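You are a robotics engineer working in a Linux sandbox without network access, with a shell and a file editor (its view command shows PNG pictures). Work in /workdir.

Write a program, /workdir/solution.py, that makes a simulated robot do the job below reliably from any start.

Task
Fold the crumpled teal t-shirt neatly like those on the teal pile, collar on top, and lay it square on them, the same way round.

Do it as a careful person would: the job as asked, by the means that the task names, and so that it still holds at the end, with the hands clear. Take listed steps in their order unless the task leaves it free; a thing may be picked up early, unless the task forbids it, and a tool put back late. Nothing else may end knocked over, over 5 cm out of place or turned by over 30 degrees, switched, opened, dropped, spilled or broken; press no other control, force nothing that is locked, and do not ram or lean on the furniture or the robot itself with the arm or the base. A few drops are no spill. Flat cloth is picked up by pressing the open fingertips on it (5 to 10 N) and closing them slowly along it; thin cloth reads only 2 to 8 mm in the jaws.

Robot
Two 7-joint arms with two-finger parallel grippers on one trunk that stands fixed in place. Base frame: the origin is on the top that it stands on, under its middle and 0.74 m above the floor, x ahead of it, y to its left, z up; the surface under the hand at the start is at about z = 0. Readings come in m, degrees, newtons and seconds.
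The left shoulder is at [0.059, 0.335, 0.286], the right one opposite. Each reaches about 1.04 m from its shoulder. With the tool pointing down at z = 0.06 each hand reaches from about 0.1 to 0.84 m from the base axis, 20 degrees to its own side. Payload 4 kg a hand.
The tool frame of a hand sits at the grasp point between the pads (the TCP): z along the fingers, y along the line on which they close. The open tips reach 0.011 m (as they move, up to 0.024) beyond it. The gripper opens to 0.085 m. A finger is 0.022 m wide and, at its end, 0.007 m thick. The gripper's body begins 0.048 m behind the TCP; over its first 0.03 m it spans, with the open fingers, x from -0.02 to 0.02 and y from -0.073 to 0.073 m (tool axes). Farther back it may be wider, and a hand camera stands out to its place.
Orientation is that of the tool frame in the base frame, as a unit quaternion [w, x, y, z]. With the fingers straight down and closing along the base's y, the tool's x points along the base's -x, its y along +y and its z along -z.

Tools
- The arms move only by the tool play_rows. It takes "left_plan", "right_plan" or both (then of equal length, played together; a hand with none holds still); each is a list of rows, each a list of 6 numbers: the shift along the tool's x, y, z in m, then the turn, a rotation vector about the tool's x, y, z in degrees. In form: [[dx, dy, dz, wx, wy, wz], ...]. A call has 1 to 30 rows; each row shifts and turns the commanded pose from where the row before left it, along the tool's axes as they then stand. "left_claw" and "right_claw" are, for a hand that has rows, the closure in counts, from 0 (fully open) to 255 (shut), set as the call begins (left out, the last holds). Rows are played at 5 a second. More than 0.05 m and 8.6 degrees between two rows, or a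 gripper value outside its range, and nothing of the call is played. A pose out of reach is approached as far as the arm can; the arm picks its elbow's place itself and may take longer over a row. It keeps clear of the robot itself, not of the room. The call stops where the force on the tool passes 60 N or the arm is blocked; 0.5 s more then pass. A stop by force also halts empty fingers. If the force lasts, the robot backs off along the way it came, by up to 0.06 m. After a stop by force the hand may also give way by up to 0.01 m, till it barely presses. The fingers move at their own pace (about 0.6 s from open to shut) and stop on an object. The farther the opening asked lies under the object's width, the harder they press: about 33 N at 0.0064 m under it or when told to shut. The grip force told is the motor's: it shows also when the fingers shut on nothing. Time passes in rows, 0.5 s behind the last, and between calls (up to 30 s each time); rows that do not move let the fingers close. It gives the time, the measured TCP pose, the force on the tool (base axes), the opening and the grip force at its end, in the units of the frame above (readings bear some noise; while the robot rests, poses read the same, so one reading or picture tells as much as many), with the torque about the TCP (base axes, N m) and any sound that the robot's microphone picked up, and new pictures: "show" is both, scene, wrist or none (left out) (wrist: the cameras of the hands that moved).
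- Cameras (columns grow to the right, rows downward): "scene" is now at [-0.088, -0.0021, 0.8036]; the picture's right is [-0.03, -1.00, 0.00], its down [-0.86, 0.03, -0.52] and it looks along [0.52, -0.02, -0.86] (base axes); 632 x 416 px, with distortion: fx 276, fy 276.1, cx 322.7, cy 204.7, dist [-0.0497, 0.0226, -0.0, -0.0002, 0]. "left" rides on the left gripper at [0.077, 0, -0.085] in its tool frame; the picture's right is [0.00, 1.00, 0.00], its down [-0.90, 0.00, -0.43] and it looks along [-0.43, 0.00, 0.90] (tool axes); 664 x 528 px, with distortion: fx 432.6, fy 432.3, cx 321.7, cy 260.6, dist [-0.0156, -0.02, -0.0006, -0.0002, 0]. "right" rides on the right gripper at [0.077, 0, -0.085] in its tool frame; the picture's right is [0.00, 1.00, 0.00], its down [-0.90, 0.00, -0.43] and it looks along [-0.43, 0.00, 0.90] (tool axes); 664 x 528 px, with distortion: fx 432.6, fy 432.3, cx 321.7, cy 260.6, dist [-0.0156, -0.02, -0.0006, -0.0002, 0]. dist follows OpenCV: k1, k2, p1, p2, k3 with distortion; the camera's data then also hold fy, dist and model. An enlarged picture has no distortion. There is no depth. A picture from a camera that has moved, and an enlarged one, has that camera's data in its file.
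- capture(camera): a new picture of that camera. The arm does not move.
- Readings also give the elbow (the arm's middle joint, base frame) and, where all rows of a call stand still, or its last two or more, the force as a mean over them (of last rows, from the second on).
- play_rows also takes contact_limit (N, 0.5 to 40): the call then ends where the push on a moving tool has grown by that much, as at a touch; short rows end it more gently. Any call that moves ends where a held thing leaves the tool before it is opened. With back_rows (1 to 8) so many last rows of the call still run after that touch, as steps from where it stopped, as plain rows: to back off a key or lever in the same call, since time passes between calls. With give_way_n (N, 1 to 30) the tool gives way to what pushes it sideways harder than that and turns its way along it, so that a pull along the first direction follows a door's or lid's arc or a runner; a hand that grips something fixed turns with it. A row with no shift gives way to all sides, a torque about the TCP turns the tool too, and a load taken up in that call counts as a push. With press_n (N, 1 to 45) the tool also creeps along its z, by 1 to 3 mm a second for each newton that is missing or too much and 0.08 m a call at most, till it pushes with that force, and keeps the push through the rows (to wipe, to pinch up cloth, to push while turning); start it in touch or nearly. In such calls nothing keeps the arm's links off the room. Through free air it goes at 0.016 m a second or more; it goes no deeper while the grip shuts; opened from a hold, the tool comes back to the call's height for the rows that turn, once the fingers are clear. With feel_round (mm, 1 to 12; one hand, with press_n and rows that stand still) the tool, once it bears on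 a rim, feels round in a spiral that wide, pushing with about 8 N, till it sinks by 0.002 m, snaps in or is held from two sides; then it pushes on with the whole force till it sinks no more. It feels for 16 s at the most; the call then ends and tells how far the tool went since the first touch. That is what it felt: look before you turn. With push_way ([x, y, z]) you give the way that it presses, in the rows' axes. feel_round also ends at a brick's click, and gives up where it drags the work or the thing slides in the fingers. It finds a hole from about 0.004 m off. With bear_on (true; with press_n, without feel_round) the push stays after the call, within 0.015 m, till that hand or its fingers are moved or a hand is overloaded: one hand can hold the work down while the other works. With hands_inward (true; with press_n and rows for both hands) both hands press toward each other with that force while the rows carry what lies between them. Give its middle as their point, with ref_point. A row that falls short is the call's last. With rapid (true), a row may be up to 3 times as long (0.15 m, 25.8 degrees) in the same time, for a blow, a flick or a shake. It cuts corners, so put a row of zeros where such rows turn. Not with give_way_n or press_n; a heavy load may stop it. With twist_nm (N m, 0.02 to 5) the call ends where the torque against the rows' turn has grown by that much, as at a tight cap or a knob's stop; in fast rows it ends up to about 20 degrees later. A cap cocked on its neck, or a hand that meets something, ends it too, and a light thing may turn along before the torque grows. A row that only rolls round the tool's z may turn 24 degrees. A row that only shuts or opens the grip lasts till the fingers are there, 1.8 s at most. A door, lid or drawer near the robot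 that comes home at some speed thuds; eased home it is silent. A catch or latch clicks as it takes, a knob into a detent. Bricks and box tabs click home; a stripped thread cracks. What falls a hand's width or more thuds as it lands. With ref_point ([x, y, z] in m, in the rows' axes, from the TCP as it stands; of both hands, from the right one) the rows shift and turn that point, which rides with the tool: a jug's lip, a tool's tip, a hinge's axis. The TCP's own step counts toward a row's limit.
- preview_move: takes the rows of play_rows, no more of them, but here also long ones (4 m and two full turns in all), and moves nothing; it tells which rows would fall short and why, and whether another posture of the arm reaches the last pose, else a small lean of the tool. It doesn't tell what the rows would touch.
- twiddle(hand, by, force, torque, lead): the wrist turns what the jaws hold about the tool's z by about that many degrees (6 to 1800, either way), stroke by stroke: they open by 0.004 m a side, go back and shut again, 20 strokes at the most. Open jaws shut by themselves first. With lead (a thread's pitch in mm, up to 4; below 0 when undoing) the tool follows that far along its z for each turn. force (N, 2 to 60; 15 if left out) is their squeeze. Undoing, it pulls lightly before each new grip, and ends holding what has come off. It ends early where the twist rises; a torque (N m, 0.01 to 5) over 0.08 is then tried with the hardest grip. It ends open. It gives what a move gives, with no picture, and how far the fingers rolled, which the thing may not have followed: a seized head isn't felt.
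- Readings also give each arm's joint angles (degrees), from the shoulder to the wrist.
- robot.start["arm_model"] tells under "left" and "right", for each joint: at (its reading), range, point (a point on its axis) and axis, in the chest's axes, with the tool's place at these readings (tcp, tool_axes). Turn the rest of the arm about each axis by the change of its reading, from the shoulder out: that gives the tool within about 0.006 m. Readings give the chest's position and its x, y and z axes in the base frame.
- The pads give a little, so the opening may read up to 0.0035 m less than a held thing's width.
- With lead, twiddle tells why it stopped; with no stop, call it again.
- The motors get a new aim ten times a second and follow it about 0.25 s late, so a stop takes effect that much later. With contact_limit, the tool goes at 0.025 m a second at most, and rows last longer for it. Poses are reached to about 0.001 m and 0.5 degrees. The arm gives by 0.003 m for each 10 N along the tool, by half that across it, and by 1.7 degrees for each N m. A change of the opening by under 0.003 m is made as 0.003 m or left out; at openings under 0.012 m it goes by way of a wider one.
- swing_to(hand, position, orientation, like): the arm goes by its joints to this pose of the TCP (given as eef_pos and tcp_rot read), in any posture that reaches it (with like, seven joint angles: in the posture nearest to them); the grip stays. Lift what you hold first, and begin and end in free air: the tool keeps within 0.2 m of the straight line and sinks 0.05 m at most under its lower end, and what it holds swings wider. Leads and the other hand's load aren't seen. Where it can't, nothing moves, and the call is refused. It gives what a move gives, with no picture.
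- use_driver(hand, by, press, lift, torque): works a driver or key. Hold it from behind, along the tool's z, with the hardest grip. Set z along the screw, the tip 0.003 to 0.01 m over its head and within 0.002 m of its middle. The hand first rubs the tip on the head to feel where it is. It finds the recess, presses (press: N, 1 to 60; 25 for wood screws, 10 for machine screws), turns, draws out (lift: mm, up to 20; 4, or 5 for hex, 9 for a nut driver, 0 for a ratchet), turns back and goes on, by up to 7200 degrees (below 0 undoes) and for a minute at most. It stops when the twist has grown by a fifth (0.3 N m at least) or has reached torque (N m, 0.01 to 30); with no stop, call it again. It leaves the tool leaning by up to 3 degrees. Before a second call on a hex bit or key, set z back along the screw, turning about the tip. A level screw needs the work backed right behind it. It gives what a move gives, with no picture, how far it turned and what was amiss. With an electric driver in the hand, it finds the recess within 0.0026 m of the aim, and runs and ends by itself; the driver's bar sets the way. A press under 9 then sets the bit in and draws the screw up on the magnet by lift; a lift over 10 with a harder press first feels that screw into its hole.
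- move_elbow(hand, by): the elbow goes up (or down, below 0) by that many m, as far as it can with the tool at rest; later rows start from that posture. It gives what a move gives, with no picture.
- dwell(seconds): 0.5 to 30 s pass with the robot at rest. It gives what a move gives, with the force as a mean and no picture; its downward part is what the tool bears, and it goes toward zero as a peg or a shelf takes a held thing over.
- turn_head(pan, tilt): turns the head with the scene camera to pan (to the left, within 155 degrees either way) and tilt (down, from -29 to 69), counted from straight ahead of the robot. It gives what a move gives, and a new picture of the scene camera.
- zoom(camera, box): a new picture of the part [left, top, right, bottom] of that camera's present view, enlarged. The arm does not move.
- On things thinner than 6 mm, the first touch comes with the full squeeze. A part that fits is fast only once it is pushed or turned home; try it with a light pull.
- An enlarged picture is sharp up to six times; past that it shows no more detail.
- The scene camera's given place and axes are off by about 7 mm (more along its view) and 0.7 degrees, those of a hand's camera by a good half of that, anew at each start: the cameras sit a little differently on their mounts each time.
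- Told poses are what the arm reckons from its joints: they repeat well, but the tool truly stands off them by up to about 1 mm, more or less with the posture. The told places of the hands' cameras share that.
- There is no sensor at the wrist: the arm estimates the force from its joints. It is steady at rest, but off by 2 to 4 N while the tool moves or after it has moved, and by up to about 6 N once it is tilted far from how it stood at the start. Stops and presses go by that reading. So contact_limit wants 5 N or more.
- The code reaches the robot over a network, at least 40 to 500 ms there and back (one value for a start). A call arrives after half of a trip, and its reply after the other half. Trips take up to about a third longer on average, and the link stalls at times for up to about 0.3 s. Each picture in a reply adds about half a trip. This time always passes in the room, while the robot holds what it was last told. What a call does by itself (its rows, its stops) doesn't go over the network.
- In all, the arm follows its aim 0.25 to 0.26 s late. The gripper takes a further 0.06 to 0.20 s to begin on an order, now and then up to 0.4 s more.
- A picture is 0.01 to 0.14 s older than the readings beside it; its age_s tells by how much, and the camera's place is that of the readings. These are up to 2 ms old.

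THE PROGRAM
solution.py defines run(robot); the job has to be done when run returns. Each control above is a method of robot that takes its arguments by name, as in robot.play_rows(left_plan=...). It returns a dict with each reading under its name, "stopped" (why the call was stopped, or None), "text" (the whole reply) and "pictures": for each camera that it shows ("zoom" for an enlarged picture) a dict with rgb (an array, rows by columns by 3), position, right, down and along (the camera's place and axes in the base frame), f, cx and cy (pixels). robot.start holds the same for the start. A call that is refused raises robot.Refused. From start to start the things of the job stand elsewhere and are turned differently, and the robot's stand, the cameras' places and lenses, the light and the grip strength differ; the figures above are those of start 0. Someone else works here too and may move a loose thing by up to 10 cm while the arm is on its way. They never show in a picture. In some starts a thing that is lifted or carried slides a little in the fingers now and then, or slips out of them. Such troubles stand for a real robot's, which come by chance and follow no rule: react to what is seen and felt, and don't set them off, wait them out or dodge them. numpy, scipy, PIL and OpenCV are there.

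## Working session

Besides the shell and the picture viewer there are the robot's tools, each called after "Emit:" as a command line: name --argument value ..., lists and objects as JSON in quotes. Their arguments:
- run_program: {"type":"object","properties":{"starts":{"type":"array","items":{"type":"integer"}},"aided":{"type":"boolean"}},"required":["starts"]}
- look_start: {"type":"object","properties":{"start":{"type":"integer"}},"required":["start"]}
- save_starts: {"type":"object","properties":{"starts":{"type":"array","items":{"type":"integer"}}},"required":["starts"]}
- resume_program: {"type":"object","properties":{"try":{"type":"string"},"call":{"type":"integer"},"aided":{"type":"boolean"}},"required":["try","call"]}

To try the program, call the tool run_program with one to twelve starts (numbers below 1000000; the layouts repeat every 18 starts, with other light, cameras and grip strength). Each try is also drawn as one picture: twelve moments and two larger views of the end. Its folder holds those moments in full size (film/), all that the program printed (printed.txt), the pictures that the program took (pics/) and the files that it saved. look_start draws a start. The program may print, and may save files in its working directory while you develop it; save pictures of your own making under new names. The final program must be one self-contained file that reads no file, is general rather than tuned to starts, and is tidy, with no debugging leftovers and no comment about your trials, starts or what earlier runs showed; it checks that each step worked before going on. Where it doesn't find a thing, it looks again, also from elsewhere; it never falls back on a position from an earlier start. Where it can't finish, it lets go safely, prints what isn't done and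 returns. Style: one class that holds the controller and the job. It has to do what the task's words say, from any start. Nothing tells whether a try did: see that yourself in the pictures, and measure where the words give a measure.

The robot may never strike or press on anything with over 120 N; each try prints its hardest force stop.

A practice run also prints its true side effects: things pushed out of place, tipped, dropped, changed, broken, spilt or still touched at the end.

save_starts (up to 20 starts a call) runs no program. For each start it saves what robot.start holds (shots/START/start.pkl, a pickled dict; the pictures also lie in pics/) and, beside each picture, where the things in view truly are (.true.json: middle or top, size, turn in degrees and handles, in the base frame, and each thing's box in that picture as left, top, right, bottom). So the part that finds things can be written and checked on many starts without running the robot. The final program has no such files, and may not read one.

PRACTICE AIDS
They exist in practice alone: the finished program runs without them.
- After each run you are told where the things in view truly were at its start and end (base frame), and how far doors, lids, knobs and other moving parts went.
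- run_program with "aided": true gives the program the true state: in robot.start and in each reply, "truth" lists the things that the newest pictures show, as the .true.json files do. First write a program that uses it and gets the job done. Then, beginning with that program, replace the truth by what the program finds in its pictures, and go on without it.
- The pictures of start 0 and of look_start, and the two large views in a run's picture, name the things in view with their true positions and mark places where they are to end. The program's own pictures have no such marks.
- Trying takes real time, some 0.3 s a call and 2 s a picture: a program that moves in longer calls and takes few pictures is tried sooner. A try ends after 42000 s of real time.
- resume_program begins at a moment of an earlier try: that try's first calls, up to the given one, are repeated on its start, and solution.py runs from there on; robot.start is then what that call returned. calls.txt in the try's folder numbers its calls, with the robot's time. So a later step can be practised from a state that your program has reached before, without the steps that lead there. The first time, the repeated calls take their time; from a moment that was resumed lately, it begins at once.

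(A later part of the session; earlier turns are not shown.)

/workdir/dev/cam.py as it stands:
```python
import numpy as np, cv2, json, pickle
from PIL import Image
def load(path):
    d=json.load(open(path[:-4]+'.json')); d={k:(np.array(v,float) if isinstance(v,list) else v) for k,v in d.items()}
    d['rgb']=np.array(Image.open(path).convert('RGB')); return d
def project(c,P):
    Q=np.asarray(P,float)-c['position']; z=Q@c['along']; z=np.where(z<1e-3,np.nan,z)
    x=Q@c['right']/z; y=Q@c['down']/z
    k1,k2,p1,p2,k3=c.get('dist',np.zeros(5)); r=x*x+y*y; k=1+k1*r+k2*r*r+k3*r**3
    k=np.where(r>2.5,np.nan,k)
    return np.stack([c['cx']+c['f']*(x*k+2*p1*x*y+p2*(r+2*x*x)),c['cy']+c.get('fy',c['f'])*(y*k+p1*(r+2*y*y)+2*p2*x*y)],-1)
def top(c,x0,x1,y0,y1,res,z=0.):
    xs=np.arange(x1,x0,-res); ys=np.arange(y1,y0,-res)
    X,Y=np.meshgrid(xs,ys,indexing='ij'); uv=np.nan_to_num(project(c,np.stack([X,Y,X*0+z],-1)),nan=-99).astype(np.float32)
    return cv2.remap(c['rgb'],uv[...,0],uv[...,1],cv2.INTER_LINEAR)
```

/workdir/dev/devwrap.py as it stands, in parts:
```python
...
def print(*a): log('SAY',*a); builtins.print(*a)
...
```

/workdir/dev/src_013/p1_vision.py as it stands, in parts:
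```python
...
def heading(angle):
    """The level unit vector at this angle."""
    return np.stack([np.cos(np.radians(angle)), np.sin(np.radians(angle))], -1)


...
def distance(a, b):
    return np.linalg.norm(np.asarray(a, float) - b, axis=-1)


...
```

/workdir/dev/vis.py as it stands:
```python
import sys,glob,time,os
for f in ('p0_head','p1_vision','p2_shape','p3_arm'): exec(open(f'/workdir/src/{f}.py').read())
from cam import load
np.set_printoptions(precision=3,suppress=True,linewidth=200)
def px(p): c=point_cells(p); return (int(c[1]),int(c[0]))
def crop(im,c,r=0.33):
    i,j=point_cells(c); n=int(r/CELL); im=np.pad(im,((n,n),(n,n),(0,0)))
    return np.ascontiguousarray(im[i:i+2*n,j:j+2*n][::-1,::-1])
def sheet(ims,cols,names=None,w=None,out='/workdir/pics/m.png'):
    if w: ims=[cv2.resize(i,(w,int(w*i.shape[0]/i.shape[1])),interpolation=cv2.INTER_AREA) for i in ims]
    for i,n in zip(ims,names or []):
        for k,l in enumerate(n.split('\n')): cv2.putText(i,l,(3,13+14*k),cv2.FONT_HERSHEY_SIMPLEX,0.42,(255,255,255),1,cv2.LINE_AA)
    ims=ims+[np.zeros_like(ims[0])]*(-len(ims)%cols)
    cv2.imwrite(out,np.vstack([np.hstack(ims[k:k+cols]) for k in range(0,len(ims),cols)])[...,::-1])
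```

View /workdir/pics/m.png

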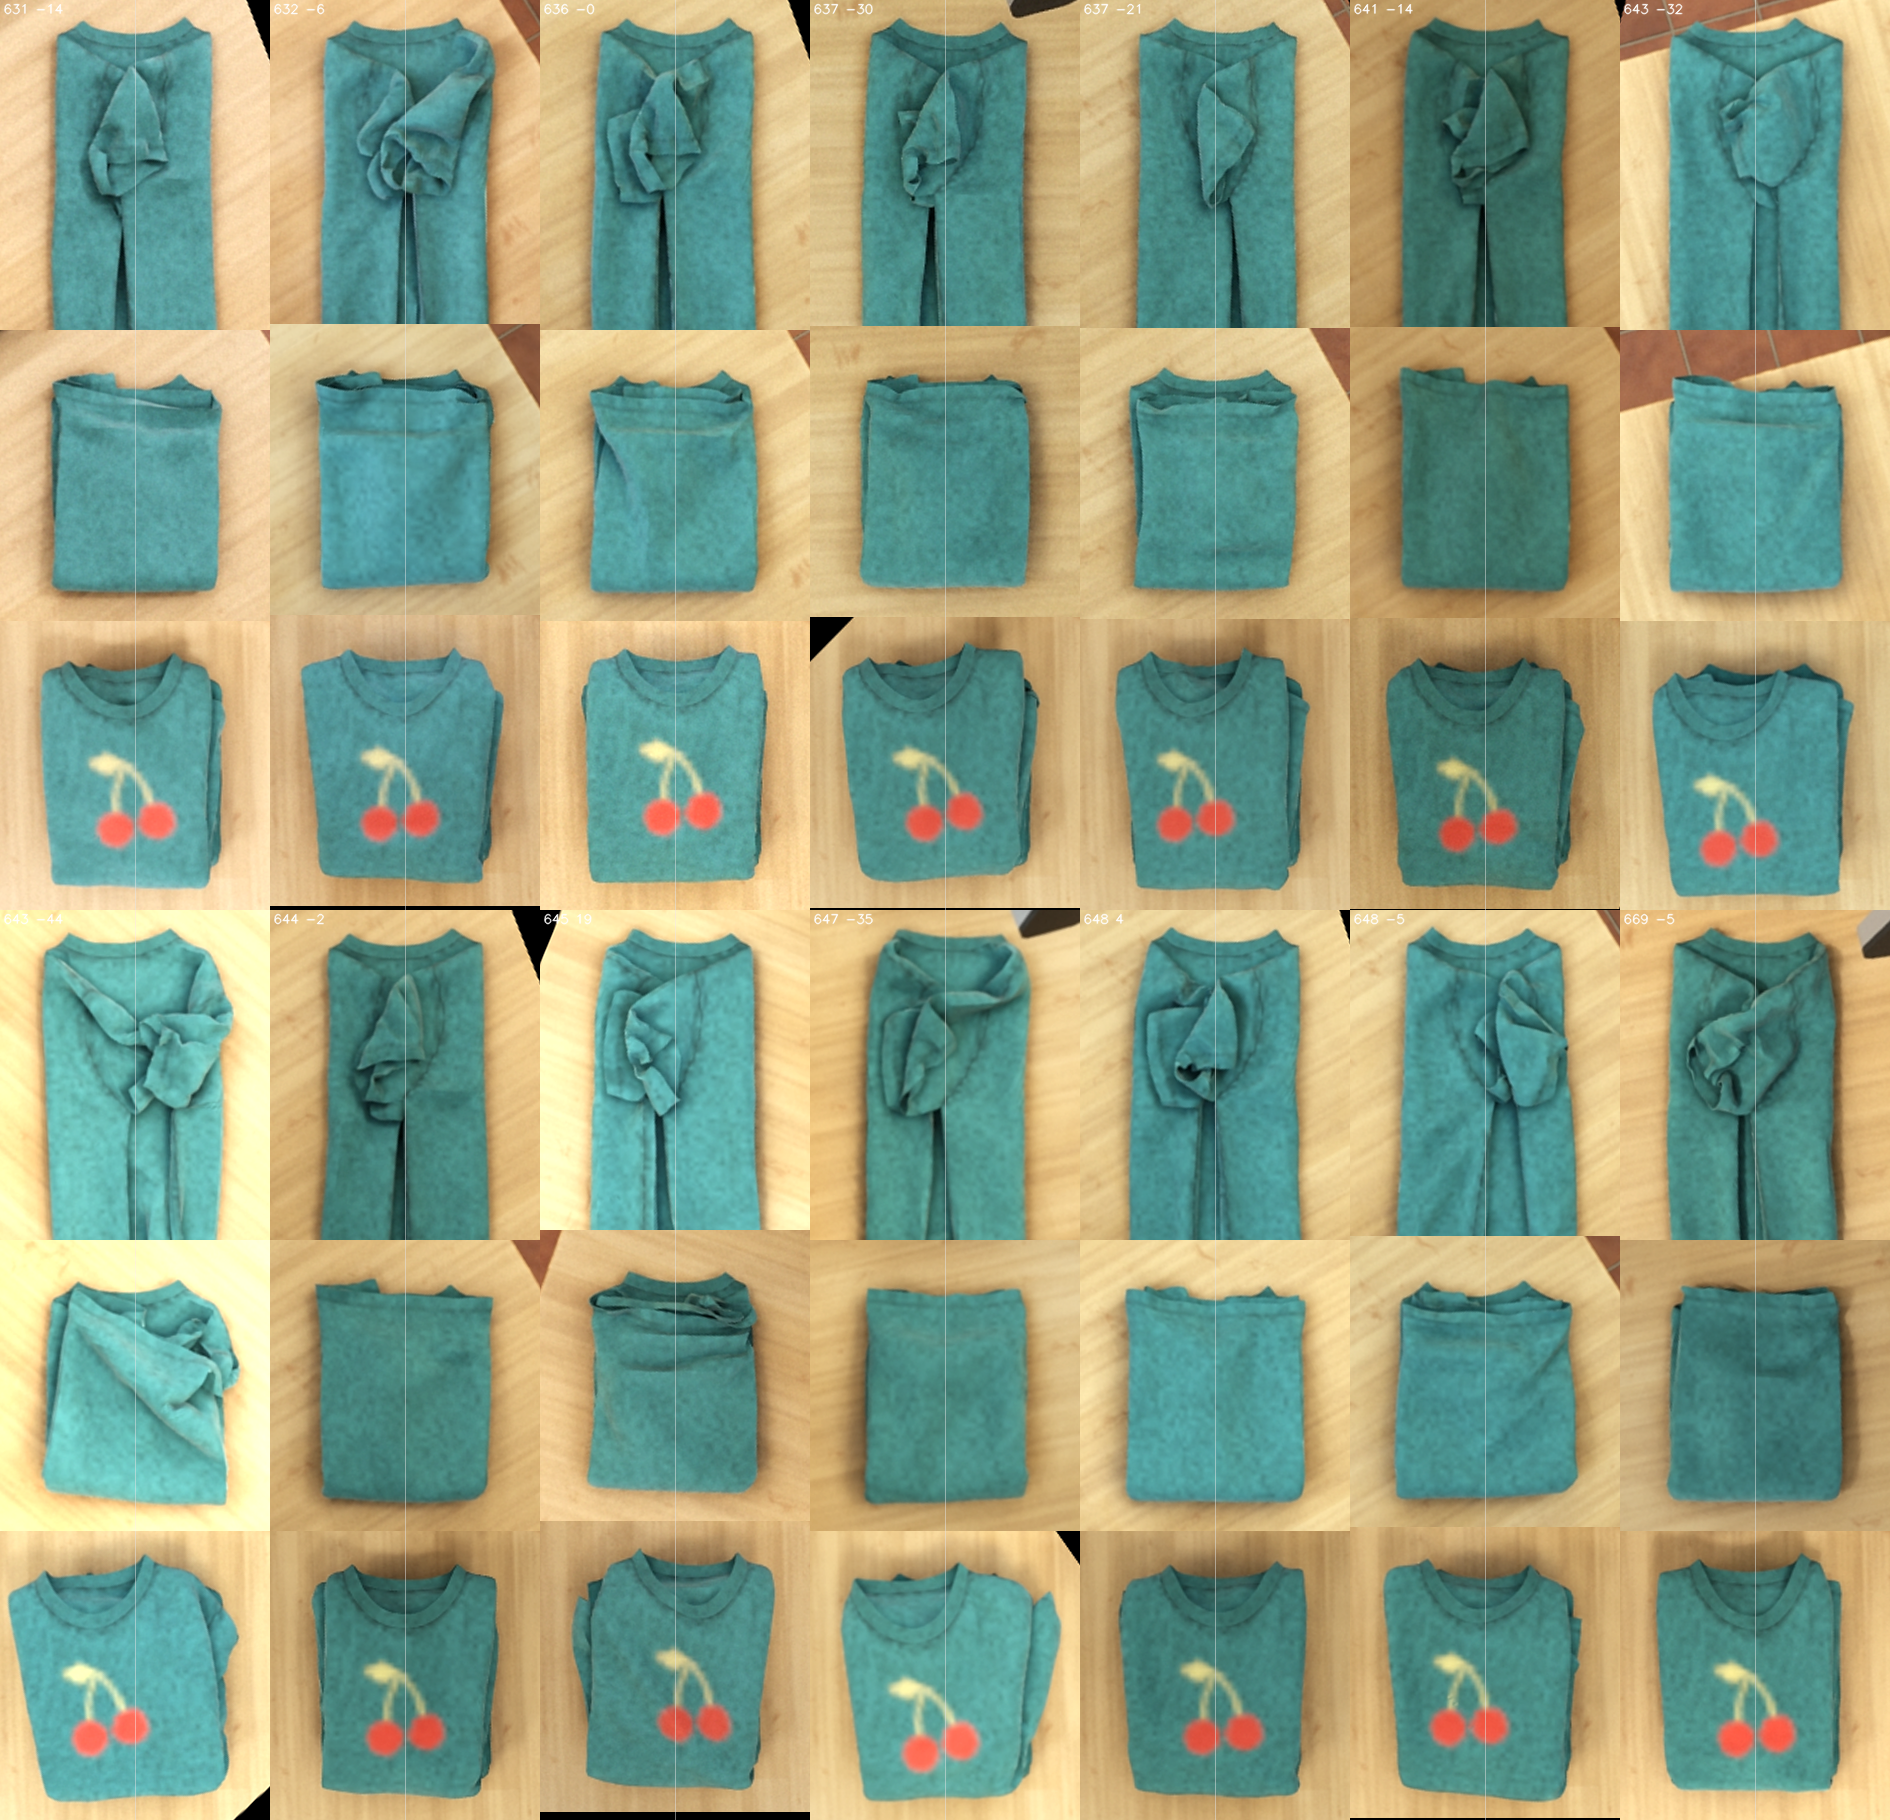

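```bash
cd /workdir/runs; for d in 013_start*; do echo $d $(grep -A1 -m1 '== put_on_pile' $d/log.txt | tail -1 | cut -c1-40) '|' $(grep -A1 -m1 '== check_pile' $d/log.txt | tail -1 | cut -c1-40) $(grep -m1 '   pile {' $d/log.txt | grep -o "'top': [0-9.]*"); done; for r in 001 002 003 004 005 007 008; do for d in ${r}_start*; do echo $d $(grep ' t=' $d/log.txt 2>/dev/null| tail -1 | cut -c1-30); done; done | head -40; awk '/== put_on_pile/{on=1} on{print} /== take_off/{exit}' 013_start637/log.txt | cut -c1-330; head -5 013_start637/calls.txt
```

```text
013_start631 114 t=308.0 w=3436 n=7 l: [0.333 0.385 | 128 t=345.5 w=3921 n=7 l: [0.332 0.387 'top': 0.039
013_start632 116 t=285.0 w=3167 n=7 l: [0.223 0.582 | 130 t=326.4 w=3822 n=7 l: [0.223 0.583 'top': 0.036
013_start634 | 'top': 0.035
013_start636 115 t=278.3 w=3411 n=7 l: [0.277 0.582 | 129 t=317.2 w=3962 n=7 l: [0.276 0.581 'top': 0.037
013_start637 113 t=295.1 w=3392 n=7 l: [0.296 0.433 | 128 t=333.7 w=3909 n=7 l: [0.314 0.362 'top': 0.035
013_start641 108 t=303.2 w=3493 n=7 l: [0.34 0.484 | 122 t=342.9 w=4032 n=7 l: [0.319 0.482 'top': 0.04
013_start643 179 t=448.1 w=5586 n=7 l: [0.509 0.355 | 193 t=484.1 w=6255 n=7 l: [0.514 0.336 'top': 0.037
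013_start644 111 t=293.8 w=3655 n=7 l: [0.294 0.434 | 127 t=339.6 w=4216 n=7 l: [0.294 0.434 'top': 0.036
013_start645 156 t=503.4 w=5376 n=7 l: [0.311 0.107 | 172 t=556.2 w=6365 n=14 r: [0.294 0.141 'top': 0.035
013_start647 163 t=435.3 w=4683 n=15 r: [ 0.142 -0.5 | 177 t=478.4 w=5297 n=22 r: [ 0.141 -0.5 'top': 0.035
013_start648 108 t=278.0 w=3229 n=7 l: [0.339 0.484 | 123 t=315.4 w=3793 n=7 l: [0.318 0.481 'top': 0.034
013_start669 123 t=349.9 w=3929 n=17 r: [0.29 0.251 | 138 t=397.0 w=4542 n=7 l: [0.3 0.253 'top': 0.037
001_start*
002_start0
003_start0
003_start18
003_start36
003_start54
004_start0 29[] t=74.6 w=1410 stop=None
004_start108 29[] t=74.7 w=1940 stop=None
004_start126 29[] t=67.5 w=1567 stop=None
004_start18 29[] t=73.9 w=1957 stop=None
004_start36 29[] t=75.7 w=1710 stop=None
004_start54 29[] t=76.1 w=914 stop=None l
004_start72 29[] t=73.9 w=1029 stop=None
004_start90 28[] t=73.4 w=1115 stop=None
005_start0 19[head] t=46.4 w=102 stop=the
005_start13 10[head] t=20.4 w=48 stop=None
005_start15 10[head] t=16.7 w=45 stop=the
005_start2 10[head] t=16.4 w=44 stop=None
005_start4 10[head] t=17.0 w=46 stop=None
007_start0 32 t=58.5 w=100 n=4 l: [0.369
007_start18 9 t=15.7 w=27 n=5 l: [ 0.211
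007_start36 77 t=139.1 w=239 n=3 l: [0.36
007_start54 11 t=20.9 w=36 n=5 stopped in
008_start105 128 t=287.6 w=6328 n=4 l: [ 0
008_start125 137 t=360.9 w=6281 n=4 l: [0.
008_start127 145 t=359.1 w=6378 n=1 l: [0.
008_start147 141 t=364.2 w=5851 n=30 l: [0
008_start167 144 t=361.6 w=6275 n=4 r: [ 0
008_start187 152 t=361.6 w=6273 n=1 r: [ 0
008_start20 154 t=362.1 w=5787 n=14 stoppe
008_start208 159 t=365.3 w=6157 n=30 l: [
008_start228 141 t=324.7 w=6327 n=13 l: [0
008_start40 123 t=308.0 w=6299 n=4 l: [0.
008_start60 154 t=360.8 w=5251 n=11 l: [0
008_start85 138 t=329.5 w=6308 n=1 r: [0.
== put_on_pile
113 t=295.1 w=3392 n=7  l: [0.296 0.433 0.344] [-104.   -4.  -16.] F[ 0. -1.  1.] o=0.0851 e[0.07 0.34 0.71] j[-33   2   4  96 -11  95 142]
114 capture {'camera': 'left'}
   pile {'centre': [0.284, 0.392], 'length': 0.222, 'width': 0.181, 'angle': 181.181, 'top': 0.035, 'mark': [0.344, 0.393], 'origin': [0.395, 0.394], 'printed': 0.001} []
115 t=297.9 w=3398 n=7  l: [0.37  0.349 0.33 ] [-100.   -0.    0.] F[-0.  1.  1.] o=0.0851 e[0.06 0.34 0.71] j[-16   0 -12  98   0  82 103]
116 t=301.9 w=3403 n=14  l: [ 0.386 -0.027  0.07 ] [-3. -4.  0.] F[-0.  0. -1.] o=0.0437 e[0.25 0.15 0.61] j[ 44  39  -2  92  -2  52 -42] r: [ 0.255 -0.022  0.069] [-3. 22. -1.] F[ 1. -1.  1.] o=0.0445 e[ 0.12 -0.15  0.66] j[  72   27   -7  128   51   33 -126]
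117 zoom {'camera': 'scene', 'box': [241, 114, 490, 340]}
118 t=303.7 w=3425 n=3  l: [ 0.386 -0.029  0.005] [-3. -4. -0.] F[-1. -1.  8.] o=0.044 e[0.28 0.12 0.58] j[ 44  46  -2  95  -2  42 -41] r: [ 0.256 -0.022  0.006] [-3. 22. -1.] F[-0.  2.  4.] o=0.0445 e[ 0.11 -0.08  0.62] j[  79   37    2  130   67   22 -144]
119 t=305.4 w=3477 n=1  l: [ 0.387 -0.03   0.007] [-3. -4. -0.] F[ 2. -2. 10.] o=0.0067 e[0.28 0.13 0.58] j[ 44  45  -2  95  -2  42 -41] r: [ 0.256 -0.022  0.007] [-3. 23. -1.] F[0. 1. 6.] o=0.0067 e[ 0.11 -0.08  0.62] j[  80   37    3  130   68   22 -146]
120 t=308.2 w=3553 n=10  l: [ 0.378 -0.174  0.277] [ -3. -10.  -6.] F[ 0. -1.  0.] o=0.0064 e[0.25 0.11 0.59] j[ 50  44  -4  44  -9  94 -50] r: [ 0.248 -0.169  0.278] [ -3.  15. -17.] F[-0.  2. -2.] o=0.0067 e[ 0.06 -0.35  0.71] j[ 60  -2  -8 114  21  78 -77]
121 t=313.8 w=3698 n=25  l: [0.146 0.453 0.277] [ 91.  -2. -24.] F[0. 0. 1.] o=0.0059 e[0.02 0.34 0.7 ] j[ -3  -6  62 116  -3  89 -27] r: [0.145 0.325 0.277] [ 91. -39.  23.] F[3. 0. 1.] o=0.0045 e[ 0.28 -0.1   0.56] j[ 47  51 -37  55 -17  72  25]
122 t=318.2 w=3827 n=19  l: [0.364 0.459 0.054] [ 91. -15.  -6.] F[-2.  0.  2.] o=0.0064 e[0.32 0.34 0.61] j[  0  38  34 110 -22  56 -45] r: [0.363 0.33  0.056] [ 91. -15.  21.] F[-3.  2.  3.] o=0.0045 e[ 0.33 -0.06  0.46] j[ 46  66 -25  47  -2  61  37]
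123 t=319.4 w=3863 n=1  l: [0.363 0.458 0.054] [ 91. -15.  -6.] F[-0. -1. -1.] o=0.0224 e[0.32 0.34 0.62] j[  0  38  34 111 -22  55 -45] r: [0.363 0.33  0.055] [ 91. -15.  20.] F[0. 0. 1.] o=0.0224 e[ 0.33 -0.06  0.46] j[ 46  66 -25  48  -1  60  37]
124 t=321.7 w=3893 n=8  l: [0.409 0.459 0.147] [91. -8. -6.] F[1. 0. 0.] o=0.0224 e[0.26 0.33 0.66] j[  2  28  36 103 -19  66 -50] r: [0.408 0.331 0.148] [91. -8. 21.] F[ 1.  1. -0.] o=0.0224 e[ 0.31 -0.06  0.49] j[ 48  61 -22  38   1  70  34]
125 t=326.9 w=3900 n=19  l: [0.37 0.35 0.33] [91. -0.  0.] F[ 1.  0. -1.] o=0.0224 e[0.06 0.34 0.71] j[ 28  -1  31  99   1  82 -88] r: [ 0.37  -0.349  0.331] [91.  0. -0.] F[ 1.  0. -1.] o=0.0224 e[ 0.06 -0.34  0.71] j[-21   0 -18  97   0  82  95]
126 swing_to {'hand': 'left', 'position': [0.37, 0.35, 0.35400000000000004], 'orientation': [-0.0, 0.6997825973568875, 0.7143558752025829, 0.0], 'like': [-4, 0, 0, 98, 0, 82, -91.18087128431783]}
127 swing_to {'hand': 'right', 'position': [0.37, -0.35, 0.35400000000000004], 'orientation': [-0.0, 0.6997825973568875, 0.7143558752025829, 0.0], 'like': [-4, 0, 0, 98, 0, 82, 91.18087128431783]}
== check_pile
128 t=333.7 w=3909 n=7  l: [0.314 0.362 0.343] [135. -12.  12.] F[ 1.  2. -2.] o=0.0851 e[0.07 0.33 0.71] j[  31    1   26   97   10   95 -141]
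129 capture {'camera': 'left'}
130 t=335.9 w=3913 n=7  l: [0.37  0.35  0.329] [100.   0.  -0.] F[-1.  0.  0.] o=0.0851 e[0.06 0.34 0.71] j[ 26  -1  29  99   0  82 -96]
131 swing_to {'hand': 'left', 'position': [0.37, 0.35, 0.35400000000000004], 'orientation': [-0.0, 0.6427876096865394, 0.766044443118978, 0.0], 'like': [-4, 0, 0, 98, 0, 82, -100.0]}
132 swing_to {'hand': 'right', 'position': [0.37, -0.35, 0.35400000000000004], 'orientation': [-0.0, 0.7010806289087533, 0.713082009146849, 0.0], 'like': [-4, 0, 0, 98, 0, 82, 90.97246513253306]}
133 zoom {'camera': 'scene', 'box': [48, 38, 594, 415]}
   SQUARE False -0.029 [False]
== take_off_pile
1 1.3 s turn_head
2 6.2 s play_rows
3 6.3 s capture
4 6.5 s capture
5 10.0 s play_rows
```

```bash
cd /workdir/dev; cat > t_skew2.py <<'EOF'
import pickle
from vis import *
R=pickle.load(open('/tmp/skew.pkl','rb')); seen=set()
for r in sorted(R,key=lambda r:r['c']):
    key=(r['st'],r['a'])
    if key in seen: continue
    seen.add(key); H=r['held']; pl=r['end'][1]
    hs='lr' if heading(pl.angle)[0]<0.5 else 'rl'
    print(r['d'][-12:-9],r['st'],f"{1000*r['c']:4.0f} top {pl.top:.3f}",'packet-left',[round(1000*q[hs[0]][1],1) for q in H],'packet-right',[round(1000*q[hs[1]][1],1) for q in H],'span',[round(1000*distance(q['l'][0][:3],q['r'][0][:3])) for q in H],'z',[round(1000*H[0][h][0][2]) for h in hs],[round(1000*H[-1][h][0][2]) for h in hs])
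EOF
python3 t_skew2.py
```

```text
013 643  -44 top 0.037 packet-left [6.8, 6.1, 5.7, 5.7] packet-right [5.7, 5.3, 4.9, 4.9] span [130, 130, 128, 130] z [9, 10] [57, 61]
011 524  -36 top 0.037 packet-left [5.6, 5.6, 5.2, 5.2] packet-right [2.0, 2.0, 2.0, 2.0] span [129, 132, 133, 131] z [9, 10] [59, 67]
013 647  -35 top 0.035 packet-left [8.9, 7.8, 7.8, 7.8] packet-right [6.3, 5.2, 5.2, 4.8] span [125, 127, 129, 125] z [7, 9] [54, 61]
012 603  -33 top 0.038 packet-left [8.2, 7.5, 7.1, 7.1] packet-right [6.5, 6.1, 6.1, 6.1] span [129, 129, 126, 128] z [8, 7] [58, 58]
013 643  -32 top 0.037 packet-left [7.2, 7.2, 6.8, 7.2] packet-right [6.5, 6.5, 6.5, 6.5] span [126, 127, 128, 127] z [8, 8] [56, 60]
013 637  -30 top 0.035 packet-left [6.7, 6.4, 5.9, 6.4] packet-right [6.7, 6.7, 4.5, 4.5] span [131, 130, 128, 129] z [7, 7] [54, 56]
011 493  -26 top 0.037 packet-left [7.6, 6.4, 6.4, 6.4] packet-right [2.8, 2.0, 2.0, 2.0] span [133, 133, 131, 131] z [8, 10] [60, 62]
013 637  -21 top 0.035 packet-left [6.7, 6.4, 5.9, 6.4] packet-right [5.9, 5.6, 5.3, 5.3] span [127, 129, 126, 125] z [8, 7] [54, 55]
012 629  -18 top 0.037 packet-left [7.5, 7.3, 6.7, 7.3] packet-right [7.3, 7.3, 6.5, 4.5] span [130, 130, 126, 124] z [7, 8] [57, 62]
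010 484  -17 top 0.037 packet-left [5.8, 5.8, 5.1, 5.8] packet-right [6.1, 5.8, 5.1, 5.1] span [132, 133, 130, 131] z [8, 10] [54, 58]
012 612  -17 top 0.033 packet-left [5.6, 5.1, 5.1, 5.6] packet-right [6.7, 6.4, 6.1, 6.1] span [130, 129, 131, 130] z [7, 9] [52, 58]
013 631  -14 top 0.039 packet-left [7.0, 6.7, 6.7, 6.7] packet-right [6.3, 6.3, 5.9, 5.9] span [125, 129, 128, 126] z [8, 7] [58, 58]
013 641  -14 top 0.040 packet-left [6.8, 6.5, 6.1, 6.1] packet-right [6.5, 6.1, 5.0, 5.0] span [126, 128, 126, 126] z [7, 8] [58, 61]
011 564  -12 top 0.039 packet-left [5.7, 4.9, 4.6, 4.6] packet-right [5.3, 4.6, 4.2, 4.2] span [135, 134, 133, 133] z [8, 10] [58, 62]
010 442  -11 top 0.039 packet-left [5.9, 5.9, 5.6, 5.6] packet-right [6.6, 6.3, 5.6, 5.6] span [132, 132, 134, 130] z [8, 9] [56, 61]
011 568  -11 top 0.034 packet-left [4.8, 4.3, 4.3, 4.3] packet-right [5.6, 5.2, 4.1, 4.1] span [136, 135, 134, 135] z [8, 8] [54, 55]
012 596  -11 top 0.036 packet-left [6.3, 5.9, 5.9, 5.9] packet-right [6.3, 6.3, 5.9, 5.6] span [130, 131, 129, 127] z [8, 8] [54, 59]
010 439   -9 top 0.039 packet-left [6.9, 6.4, 6.4, 6.4] packet-right [5.5, 5.3, 4.8, 4.8] span [129, 131, 132, 130] z [8, 9] [57, 62]
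010 462   -9 top 0.037 packet-left [8.0, 7.2, 6.8, 7.2] packet-right [6.5, 6.5, 6.1, 6.1] span [136, 134, 134, 134] z [8, 8] [55, 58]
010 432   -8 top 0.033 packet-left [7.2, 6.8, 6.5, 6.8] packet-right [4.4, 4.0, 3.6, 3.6] span [134, 134, 134, 135] z [8, 9] [53, 57]
011 549   -6 top 0.035 packet-left [8.1, 7.6, 7.3, 7.3] packet-right [6.7, 5.9, 4.9, 4.9] span [132, 133, 131, 133] z [9, 10] [59, 59]
013 632   -6 top 0.036 packet-left [6.8, 6.4, 6.4, 6.4] packet-right [7.2, 6.8, 6.8, 6.8] span [130, 129, 126, 129] z [8, 7] [56, 57]
010 451   -5 top 0.038 packet-left [5.8, 5.8, 5.0, 5.0] packet-right [6.1, 5.0, 4.7, 4.7] span [132, 133, 133, 132] z [8, 8] [57, 57]
012 601   -5 top 0.036 packet-left [7.6, 7.2, 6.8, 6.8] packet-right [7.6, 6.8, 6.5, 6.1] span [128, 131, 129, 129] z [7, 8] [56, 57]
013 648   -5 top 0.034 packet-left [7.3, 7.3, 6.7, 6.7] packet-right [8.9, 8.4, 8.1, 8.4] span [129, 129, 128, 129] z [8, 8] [54, 58]
013 669   -5 top 0.037 packet-left [8.4, 7.2, 7.2, 7.2] packet-right [7.2, 6.8, 6.5, 6.8] span [134, 131, 130, 131] z [9, 7] [57, 59]
012 600   -2 top 0.036 packet-left [7.7, 6.6, 6.6, 6.6] packet-right [5.9, 5.6, 5.3, 5.3] span [128, 128, 127, 129] z [8, 8] [57, 59]
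013 644   -2 top 0.036 packet-left [8.0, 7.7, 7.0, 7.7] packet-right [6.4, 6.1, 5.8, 5.8] span [129, 131, 127, 127] z [7, 7] [55, 56]
011 579   -0 top 0.037 packet-left [6.4, 5.8, 5.1, 5.1] packet-right [3.8, 3.5, 3.2, 3.2] span [134, 133, 133, 135] z [8, 9] [60, 59]
013 636   -0 top 0.037 packet-left [7.6, 7.2, 6.8, 6.8] packet-right [7.6, 6.4, 6.4, 6.4] span [126, 129, 129, 129] z [7, 8] [57, 60]
012 617    3 top 0.038 packet-left [7.2, 6.8, 6.8, 6.8] packet-right [7.5, 7.2, 7.2, 7.2] span [123, 128, 126, 127] z [7, 7] [56, 58]
013 648    4 top 0.034 packet-left [6.5, 5.9, 5.7, 5.9] packet-right [7.6, 7.3, 6.7, 6.7] span [128, 128, 131, 127] z [7, 10] [53, 59]
010 456    6 top 0.036 packet-left [6.0, 5.6, 5.2, 5.6] packet-right [7.2, 6.8, 6.4, 6.4] span [133, 134, 131, 132] z [7, 9] [54, 59]
010 458    7 top 0.035 packet-left [8.4, 8.0, 7.1, 8.0] packet-right [6.4, 5.6, 5.2, 5.2] span [132, 134, 133, 134] z [11, 7] [54, 58]
011 490    7 top 0.038 packet-left [8.0, 7.6, 7.1, 7.1] packet-right [6.7, 6.7, 6.1, 6.1] span [133, 132, 130, 133] z [7, 9] [65, 67]
010 435    9 top 0.040 packet-left [6.6, 5.9, 5.6, 5.6] packet-right [5.9, 5.3, 4.9, 4.9] span [132, 130, 132, 130] z [8, 9] [58, 61]
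012 622    9 top 0.038 packet-left [7.9, 7.2, 7.2, 7.2] packet-right [7.9, 6.7, 6.5, 6.5] span [127, 130, 129, 129] z [7, 7] [57, 58]
012 615   13 top 0.035 packet-left [6.5, 6.5, 6.5, 6.5] packet-right [7.6, 6.5, 6.1, 6.5] span [129, 127, 130, 128] z [7, 8] [55, 58]
011 545   16 top 0.039 packet-left [8.0, 7.5, 7.5, 7.5] packet-right [6.0, 6.0, 5.5, 5.5] span [128, 132, 128, 130] z [7, 7] [62, 66]
013 645   19 top 0.035 packet-left [6.7, 6.5, 6.5, 6.5] packet-right [7.9, 6.5, 6.5, 6.5] span [129, 131, 130, 129] z [8, 6] [55, 59]
010 482   22 top 0.037 packet-left [6.4, 6.0, 5.5, 5.5] packet-right [5.5, 5.3, 4.4, 3.9] span [135, 134, 132, 131] z [8, 10] [55, 56]
011 522   24 top 0.038 packet-left [6.8, 6.4, 6.0, 5.6] packet-right [4.0, 3.6, 2.7, 2.7] span [130, 131, 133, 133] z [7, 9] [60, 65]
012 598   34 top 0.038 packet-left [7.2, 6.7, 6.7, 6.7] packet-right [6.7, 6.5, 5.5, 5.5] span [130, 128, 127, 125] z [7, 9] [58, 64]
```

```bash
cd /workdir/dev; cat state.py | head -50; cat h3.py; ls ../shots | head -30; ls ../runs/013_start634 ../runs/013_start634/pics | head -60; grep -n "hub" -A4 ../runs/013_start634/log.txt | cut -c1-600; cat cam.py; sed -n 1,200p mock2.py
```

```text
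"""get(layout) -> (ns, folder) surveyed on the mock (cached), without places"""
import pickle,os,sys,numpy as np
from mock2 import World,PILES
def get(l,ns=None):
    os.makedirs('/tmp/s_start0',exist_ok=True); os.chdir('/tmp/s_start0')
    if ns is None: ns={}; exec(compile(open('/workdir/solution.py').read(),'/workdir/solution.py','exec'),ns); ns['log']=lambda *a:ns['LOG'] and print(*a); ns['LOG']=False
    m=World(ns,l,0); s=ns['ShirtFolder'](ns['Spy'](m)); f=f'/tmp/state{l}.pkl'
    if not os.path.exists(f):
        s.plan_places=lambda:None; s.places={}; s.survey(); del s.plan_places
        d={k:v for k,v in vars(s).items() if k!='robot'}; pickle.dump(d,open(f,'wb'))
    vars(s).update(pickle.load(open(f,'rb'))); return ns,s
if __name__=='__main__':
    for l in map(int,sys.argv[1:]): get(l)
from hs import *
def patch(ns,s): s.flat_places=lambda:[]
ns,m,s=surveyed(13,0,patch); globals().update({k:v for k,v in ns.items() if not k.startswith('__')})
rng=np.random.default_rng(0)
for k in range(14):
    o=np.array([.314,.156])+(k>0)*rng.normal(size=2)*.015; a=134.2+(k>0)*rng.normal()*3
    R=[s.approach(s.pile_choices(o,a,.214,[0,0]),PILING,L,t) for L,t in ((LEAST_MARGINS[:1],8),(LEAST_MARGINS,8),(LEAST_MARGINS,24))]
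    print(o.round(3),round(a,1),[(p.choice,round(p.cost)) if p else None for p in R],flush=True)
0
1
10
11
12
13
14
15
16
17
2
3
4
5
6
7
8
9
../runs/013_start634:
calls.txt
film
film.png
log.txt
mounts.pkl
pics
printed.txt
solution.py

../runs/013_start634/pics:
000_left.json
000_left.png
000_right.json
000_right.png
000_scene.json
000_scene.png
001_scene.json
001_scene.png
004_left.json
004_left.png
005_right.json
005_right.png
007_left.json
007_left.png
008_right.json
008_right.png
011_left.json
011_left.png
012_right.json
012_right.png
017_zoom.json
017_zoom.png
018_zoom.json
018_zoom.png
020_scene.json
020_scene.png
024_right.json
024_right.png
026_right.json
026_right.png
031_zoom.json
031_zoom.png
033_zoom.json
033_zoom.png
035_zoom.json
035_zoom.png
042_zoom.json
042_zoom.png
045_zoom.json
045_zoom.png
054_zoom.json
054_zoom.png
057_zoom.json
057_zoom.png
063_zoom.json
063_zoom.png
070_zoom.json
070_zoom.png
072_zoom.json
135:   hub [0.325 0.002] 
136-   line: [0.48 0.25]-120:0.0 [ 0.54 -0.21]135:0.0 [0.54 0.2 ]-135:0.0 [ 0.25 -0.29]75:0.0 [0.32 0.29]-90:0.0 
137-   spread: [ 0.46 -0.05]165:0.1 [0.46 0.04]-165:0.1 [0.51 0.  ]-180:0.1 [ 0.19 -0.05]15:0.7 [0.19 0.05]-15:0.8 
138-   flat: [0.34 0.16]-90:80.6 [ 0.34 -0.16]90:80.7 [ 0.26 -0.19]75:80.7 [0.26 0.19]-75:80.7 [ 0.41 -0.12]105:81.2 [0.41 0.13]-105:81.2 [ 0.22 -0.21]60:82.5 [0.22 0.21]-60:82.5 [ 0.54 -0.01]-180:82.6 [ 0.18 -0.04]-15:85.3 [0.18 0.03]15:85.3 [0.18 0.  ]0:85.6 [ 0.44 -0.29]120:85.9 [ 0.52 -0.09]165:85.9 [0.52 0.09]-165:86.0 [0.44 0.29]-120:86.1
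139-24 zoom {'camera': 'scene', 'box': [463, 164, 631, 408]}
import numpy as np, cv2, json, pickle
from PIL import Image
def load(path):
    d=json.load(open(path[:-4]+'.json')); d={k:(np.array(v,float) if isinstance(v,list) else v) for k,v in d.items()}
    d['rgb']=np.array(Image.open(path).convert('RGB')); return d
def project(c,P):
    Q=np.asarray(P,float)-c['position']; z=Q@c['along']; z=np.where(z<1e-3,np.nan,z)
    x=Q@c['right']/z; y=Q@c['down']/z
    k1,k2,p1,p2,k3=c.get('dist',np.zeros(5)); r=x*x+y*y; k=1+k1*r+k2*r*r+k3*r**3
    k=np.where(r>2.5,np.nan,k)
    return np.stack([c['cx']+c['f']*(x*k+2*p1*x*y+p2*(r+2*x*x)),c['cy']+c.get('fy',c['f'])*(y*k+p1*(r+2*y*y)+2*p2*x*y)],-1)
def top(c,x0,x1,y0,y1,res,z=0.):
    xs=np.arange(x1,x0,-res); ys=np.arange(y1,y0,-res)
    X,Y=np.meshgrid(xs,ys,indexing='ij'); uv=np.nan_to_num(project(c,np.stack([X,Y,X*0+z],-1)),nan=-99).astype(np.float32)
    return cv2.remap(c['rgb'],uv[...,0],uv[...,1],cv2.INTER_LINEAR)
import numpy as np, pickle, cv2, sys, os, time
from scipy.spatial.transform import Rotation as Rot
from mock import Mock
PILES={0:(.332,.443,91),1:(.332,.343,91),2:(.232,.543,91),3:(.282,.293,91),4:(.168,-.643,-89),5:(.332,.243,91),6:(.282,.543,91),7:(.282,.393,91),8:(.282,.393,91),9:(.332,.343,91),10:(.282,.393,91),11:(.332,.443,91),12:(.282,.443,91),13:(.548,.361,46),14:(.282,.393,91),15:(.332,.143,91),16:(.282,.393,91),17:(.168,-.543,-89)}
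HEAPS=[(.361,.02),(.345,-.022),(.241,.077),(.266,-.137),(.225,-.24),(.341,-.166),(.295,.105),(.246,.003),(.29,-.053),(.305,-.02),(.236,.018),(.383,.029),(.22,.022),(.182,.077),(.296,-.034),(.306,-.278),(.305,-.042),(.154,-.154)]
def hd(a): return np.array([np.cos(np.radians(a)),np.sin(np.radians(a))])
def fr(P,o,a): P=np.array(P,float); return o+P[...,:1]*hd(a)+P[...,1:]*hd(a+90)
def mir(P): return np.vstack([P,(np.array(P)*[1,-1])[::-1]])
SH=dict(heap=[(-.085,.105),(-.09,-.03),(-.03,-.085),(0,-.125),(.05,-.085),(.105,-.05),(.09,.02),(.07,.08),(-.02,.09)],
 line=[(-.01,.02),(.40,.13),(.47,.07),(.42,-.01),(.46,-.06),(.42,-.11),(-.01,-.02)],
 diag=[(-.03,.24),(.115,.06),(.145,.095),(.24,.06),(.215,-.04),(.16,-.145),(.01,-.22),(-.06,-.21)],
 sleeves=mir([(-.05,.0),(0,.24),(.04,.155),(.28,.155)]),
 flat=mir([(-.014,0.),(-.014,.155),(.236,.155),(.225,.19),(.30,.2),(.345,.19),(.375,.137),(.414,.052),(.399,.025),(.394,0)]),
 shrugged=mir([(-.014,0.),(-.014,.155),(.236,.155),(.235,.175),(.325,.175),(.385,.098),(.414,.052),(.399,.025),(.394,0)]),
 out=mir([(-.014,0.),(-.014,.155),(.236,.155),(.22,.19),(.30,.238),(.375,.137),(.414,.052),(.399,.025),(.394,0)]))
PK=mir([(0,0),(0,.094),(.205,.094),(.228,.052),(.213,.025),(.21,0)])
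class World(Mock):
    def __init__(s,ns,start,seed=0):
        Mock.__init__(s,ns,start,None); s.script=s; s.rng=np.random.default_rng(seed*100+start)
        px,py,yaw=PILES[start]; s.ta=yaw-91; s.tc=fr([-.135,-.29],np.array([px,py]),s.ta)
        s.walls=[(fr([-.375,0],s.tc,s.ta),hd(s.ta)),(fr([0,-.92],s.tc,s.ta),hd(s.ta+90))]; s.down=True
        s.pa=yaw+90; s.po=np.array([px,py])-.114*hd(s.pa)
        s.state='heap'; s.polys=[fr(SH['heap'],np.array(HEAPS[start]),s.rng.uniform(-60,60))]; s.marks=[]
        n=cv2.GaussianBlur(s.rng.normal(size=(1000,1000)).astype(np.float32),(0,0),2); s.tex=1+0.06*n/n.std()
        s.err={c:np.r_[s.rng.normal(size=3)*.004,s.rng.normal(size=3)*.006] for c in('scene','left','right')}
        s.pan=0; s.held={}; s.trace=[]; s.face=None; s.events=[]; s.onpile=None
    def cam(s,c):
        if c=='scene':
            d=dict(s.start['pictures']['scene']); Rz=Rot.from_euler('z',s.pan,degrees=True).as_matrix()
            d.update(position=np.array([-.0916,0,.8]),right=Rz@[0,-1,0],down=Rz@[-.882,0,-.4713],along=Rz@[.4713,0,-.882]); shp=(416,632)
        else:
            d=dict(s.start['pictures'][c]); p,R=s.P[c]
            d.update(position=p+R@[.077,0,-.085],right=R@[0,1,0],down=R@[-.9022,0,-.4314],along=R@[-.4314,0,.9022]); shp=(528,664)
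        d['dist']=np.zeros(5); d['fy']=d['f']; return d,shp
    def picture(s,m,c):
        name='scene' if c=='zoom' else c; d,shp=s.cam(name)
        if c=='zoom':
            l,t,r,b=s.box; assert r>l and b>t; k=min(632/(r-l),415/(b-t)); d.update(f=d['f']*k,fy=d['f']*k,cx=316-((l+r)/2-d['cx'])*k,cy=207-((t+b)/2-d['cy'])*k)
        T=s.ns['remounted'](d,s.err[name]); v,u=np.mgrid[:shp[0],:shp[1]]
        ray=((u-d['cx'])/d['f'])[...,None]*T['right']+((v-d['cy'])/d['f'])[...,None]*T['down']+T['along']
        P=(T['position']-ray*T['position'][2]/np.minimum(ray[...,2:],-1e-3))[...,:2]-s.tc
        a,b=P@hd(s.ta),P@hd(s.ta+90); on=(abs(a)<.375)&(abs(b)<.75)
        t=cv2.remap(s.tex,(500+a/.0016).astype(np.float32),(500+b/.0016).astype(np.float32),cv2.INTER_LINEAR)
        im=np.where(on[...,None],t[...,None]*[200,168,118],[140,85,62]).clip(1,255).astype(np.uint8)
        F=(T['position']-ray*(T['position'][2]+.74)/np.minimum(ray[...,2:],-1e-3))[...,:2]
        for o,n_ in s.walls: im[~on&((F-o)@n_<0)]=(125,135,95)
        def poly(P,z,col):
            P=np.asarray(P); q=s.ns['project'](T,P if P.shape[1]==3 else np.c_[P,np.full(len(P),z)])
            if q.min()>-5000: cv2.fillPoly(im,[np.rint(q*8).astype(np.int32)],col,cv2.LINE_AA,3)
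        ring=0.015*np.array([hd(a) for a in range(0,360,30)])
        def cherries(o,a,z):
            for b in(.017,-.017): poly(fr([.06,b],o,a)+ring,z,(215,75,65))
        poly(fr(PK,s.po,s.pa),.01,(50,110,110)); poly(fr(PK,s.po,s.pa),.034,(60,125,125)); cherries(s.po,s.pa,.042)
        for P in s.polys: poly(P,{'packet':.015,'strip':.008}.get(s.state,.004),(60,125,125))
        if s.onpile:
            poly(fr(PK,*s.onpile),.055,(60,125,125)); cherries(*s.onpile,.065)
            y=np.linspace(-1,1,21); arc=np.c_[.16+.046*abs(y)**2.2,.058*y]; poly(fr(np.vstack([arc,(arc*[1,.97]+[.003,0])[::-1]]),*s.onpile),.056,(45,100,100))
        if s.state=='hang' and s.face:
            Q=s.poses(); m=(Q['left'][:3]+Q['right'][:3])/2
            poly(m+[[0,.1,-.02],[0,-.1,-.02],[0,-.1,-.3],[0,.1,-.3]],0,(60,125,125)); poly(m+[0,0,-.2]+np.c_[0*ring[:,0],ring*[2,1]],0,(215,75,65))
        if s.state=='flat' and not s.down: cherries(s.polys[0].mean(0),0,.004)
        poly([(-.1,.03),(.06,.03),(.06,-.03),(-.1,-.03)],.115,(30,30,32))
        d['rgb']=im; return d
    def zoom(s,camera,box): s.box=box; return s.reply(['zoom'])
    def turn_head(s,pan,tilt): s.pan=pan; return Mock.turn_head(s,pan,tilt)
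    def poses(s):
        Q=Mock.poses(s)
        if getattr(s,'held',None): s.trace.append(Q)
        return Q
    def play_rows(s,**k):
        Q=s.poses(); gone=[]
        for h in('left','right'):
            c=k.get(h+'_claw')
            if c==255 and h not in s.held:
                s.held[h]=Q[h].copy()
                d=max(cv2.pointPolygonTest((P*1000).astype(np.float32),tuple(Q[h][:2]*1000),True) for P in s.polys) if s.polys else 0
                if d<3 or d>30: print('   pinch depth',h,round(d),s.state)
            elif c is not None and c<255 and h in s.held: gone.append(h)
        if gone: s.release(gone,Q)
        r=Mock.play_rows(s,**k); Q=s.poses()
        if s.state=='done' and s.held and min(Q[h][2] for h in s.held)>.3: s.onpile=None; s.before=s.state='off'
        if s.held and min(Q[h][2] for h in s.held)>.3 and s.state not in('hang','packet','off'):
            s.before=s.state; s.face=s.rng.random()<.5
            if len(s.held)==2 and s.state in('sleeves','flat','out') and s.rng.random()<.8:
                a,b=s.held['left'][:2],s.held['right'][:2]; s.face=(((a+b)/2-s.polys[0].mean(0))@s.ns['left_of'](a-b)>0)==s.down
            if os.environ.get('FLIP') and s.state=='sleeves' and not hasattr(s,'flipped'):
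                a,b=s.held['left'][:2],s.held['right'][:2]; s.face=os.environ['FLIP']=='1'; s.flipped=1
            s.state='hang'; s.polys=[]
        if len(s.held)==1 and not gone and s.state not in('line','packet','off','done'):
            h,=s.held
            if Q[h][2]<.04 and max(q[h][2] for q in s.trace)>.35:
                s.state='line'; s.polys=[fr(SH['line'],Q[h][:2],s.drag([h])+s.rng.normal()*4)]; s.events.append(('line',h,Q[h].round(2).tolist(),round(s.drag([h]))))
        return r
    def drag(s,hs):
        M=np.array([np.mean([q[h][:3] for h in hs],0) for q in s.trace]); k=np.flatnonzero(M[:,2]>.2)[-1]; v=M[k]-M[-1]
        return np.degrees(np.arctan2(v[1],v[0]))
    def release(s,hs,Q):
        was=dict(s.held)
        for h in hs: del s.held[h]
        if s.state=='off':
            s.state='heap'; s.polys=[fr(SH['heap'],Q[hs[0]][:2],30)]; s.events.append('off')
        elif s.state=='hang':
            o=np.mean([Q[h][:2] for h in hs],0); a=s.drag(hs)
            s.state={'line':'diag','diag':'sleeves'}.get(s.before,'flat' if max(q['left'][2] for q in s.trace)>.44 else 'sleeves'); P=np.array(SH[s.state])*[1,s.rng.choice([1,-1])]
            s.at=(o+s.rng.normal(size=2)*.006,a+s.rng.normal()*2.5); s.polys=[fr(P,*s.at)]; s.events.append((s.state,o.round(2).tolist(),round(a)))
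            s.down=((Q['left'][:2]-Q['right'][:2])@hd(a+90)>0)==s.face
            if not s.down: s.events.append('UP')
        elif s.state=='packet':
            br=lambda W:s.ns['bearing'](W['left'][:2]-W['right'][:2]); s.polys=[]; a=s.fa+180+br(Q)-br(was); s.onpile=((Q['left'][:2]+Q['right'][:2])/2-.023*hd(a),a); s.state='done'
            M=np.array([np.linspace(q['left'][:3],q['right'][:3],5)*1.0 for q in s.trace]); M=M[M[:,0,2]>.2]; M=M[:,2:3]+(M-M[:,2:3])*1.33; B=s.ns['TRUNK_BALLS']; B=B[B[:,2]<.33]
            cl=(np.linalg.norm(M[...,None,:2]-B[:,:2],axis=-1)-B[:,3]).min()
            s.events.append(('put',(s.onpile[0]-s.po).round(3).tolist(),round((a-s.pa+180)%360-180),'cloth',round(float(cl),3),*[(was[h][3:].round().astype(int).tolist(),Q[h][3:].round().astype(int).tolist()) for h in hs]))
        elif s.state in('flat','shrugged') and min((was[h][:2]-s.at[0])@hd(s.at[1]) for h in hs)>.2:
            s.state={'flat':'shrugged','shrugged':'out'}[s.state]; s.polys=[fr(SH[s.state],*s.at)]; s.events.append(s.state)
        elif s.state in('flat','out','half','strip'):
            A=np.mean([was[h][:2] for h in hs],0); B=np.mean([Q[h][:2] for h in hs],0); m=(A+B)/2; n=(A-B)/np.linalg.norm(A-B); m=m-0.0135*n; out=[]
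            for P in s.polys:
                for sg in(-1,1):
                    d=sg*(P-m)@n; R=[]
                    for i in range(len(P)):
                        j=(i+1)%len(P)
                        if d[i]>=0: R.append(P[i])
                        if d[i]*d[j]<0: R.append(P[i]+(P[j]-P[i])*d[i]/(d[i]-d[j]))
                    if len(R)>2: R=np.array(R); out.append(R if sg<0 else R-2*((R-m)@n)[:,None]*n)
            s.polys=out; s.state={'flat':'half','out':'half','half':'strip','strip':'packet'}[s.state]; s.fa=np.degrees(np.arctan2(-n[1],-n[0]))
            s.events.append((s.state,*[(h[0],was[h][3:].round().tolist(),Q[h][3:].round().tolist()) for h in hs]))
        if not s.held: s.trace=[]
if __name__=='__main__':
    for st in map(int,sys.argv[2:]):
        d=f'/tmp/m_start{st+18*int(sys.argv[1])}'; os.makedirs(d,exist_ok=True); os.chdir(d); open('log.txt','w')
        ns={}; exec(compile(open('/workdir/solution.py').read(),'/workdir/solution.py','exec'),ns); m=World(ns,st,int(sys.argv[1])); t=time.time(); print('== layout',st)
        ns['run'](m); print('  end',m.state,f't={m.t:.0f} calls={m.calls} cpu={time.time()-t:.0f} wall={m.minwall:.3f} gap={m.mingap:.3f} swings={m.swings}',*m.events,sep=' ')
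```

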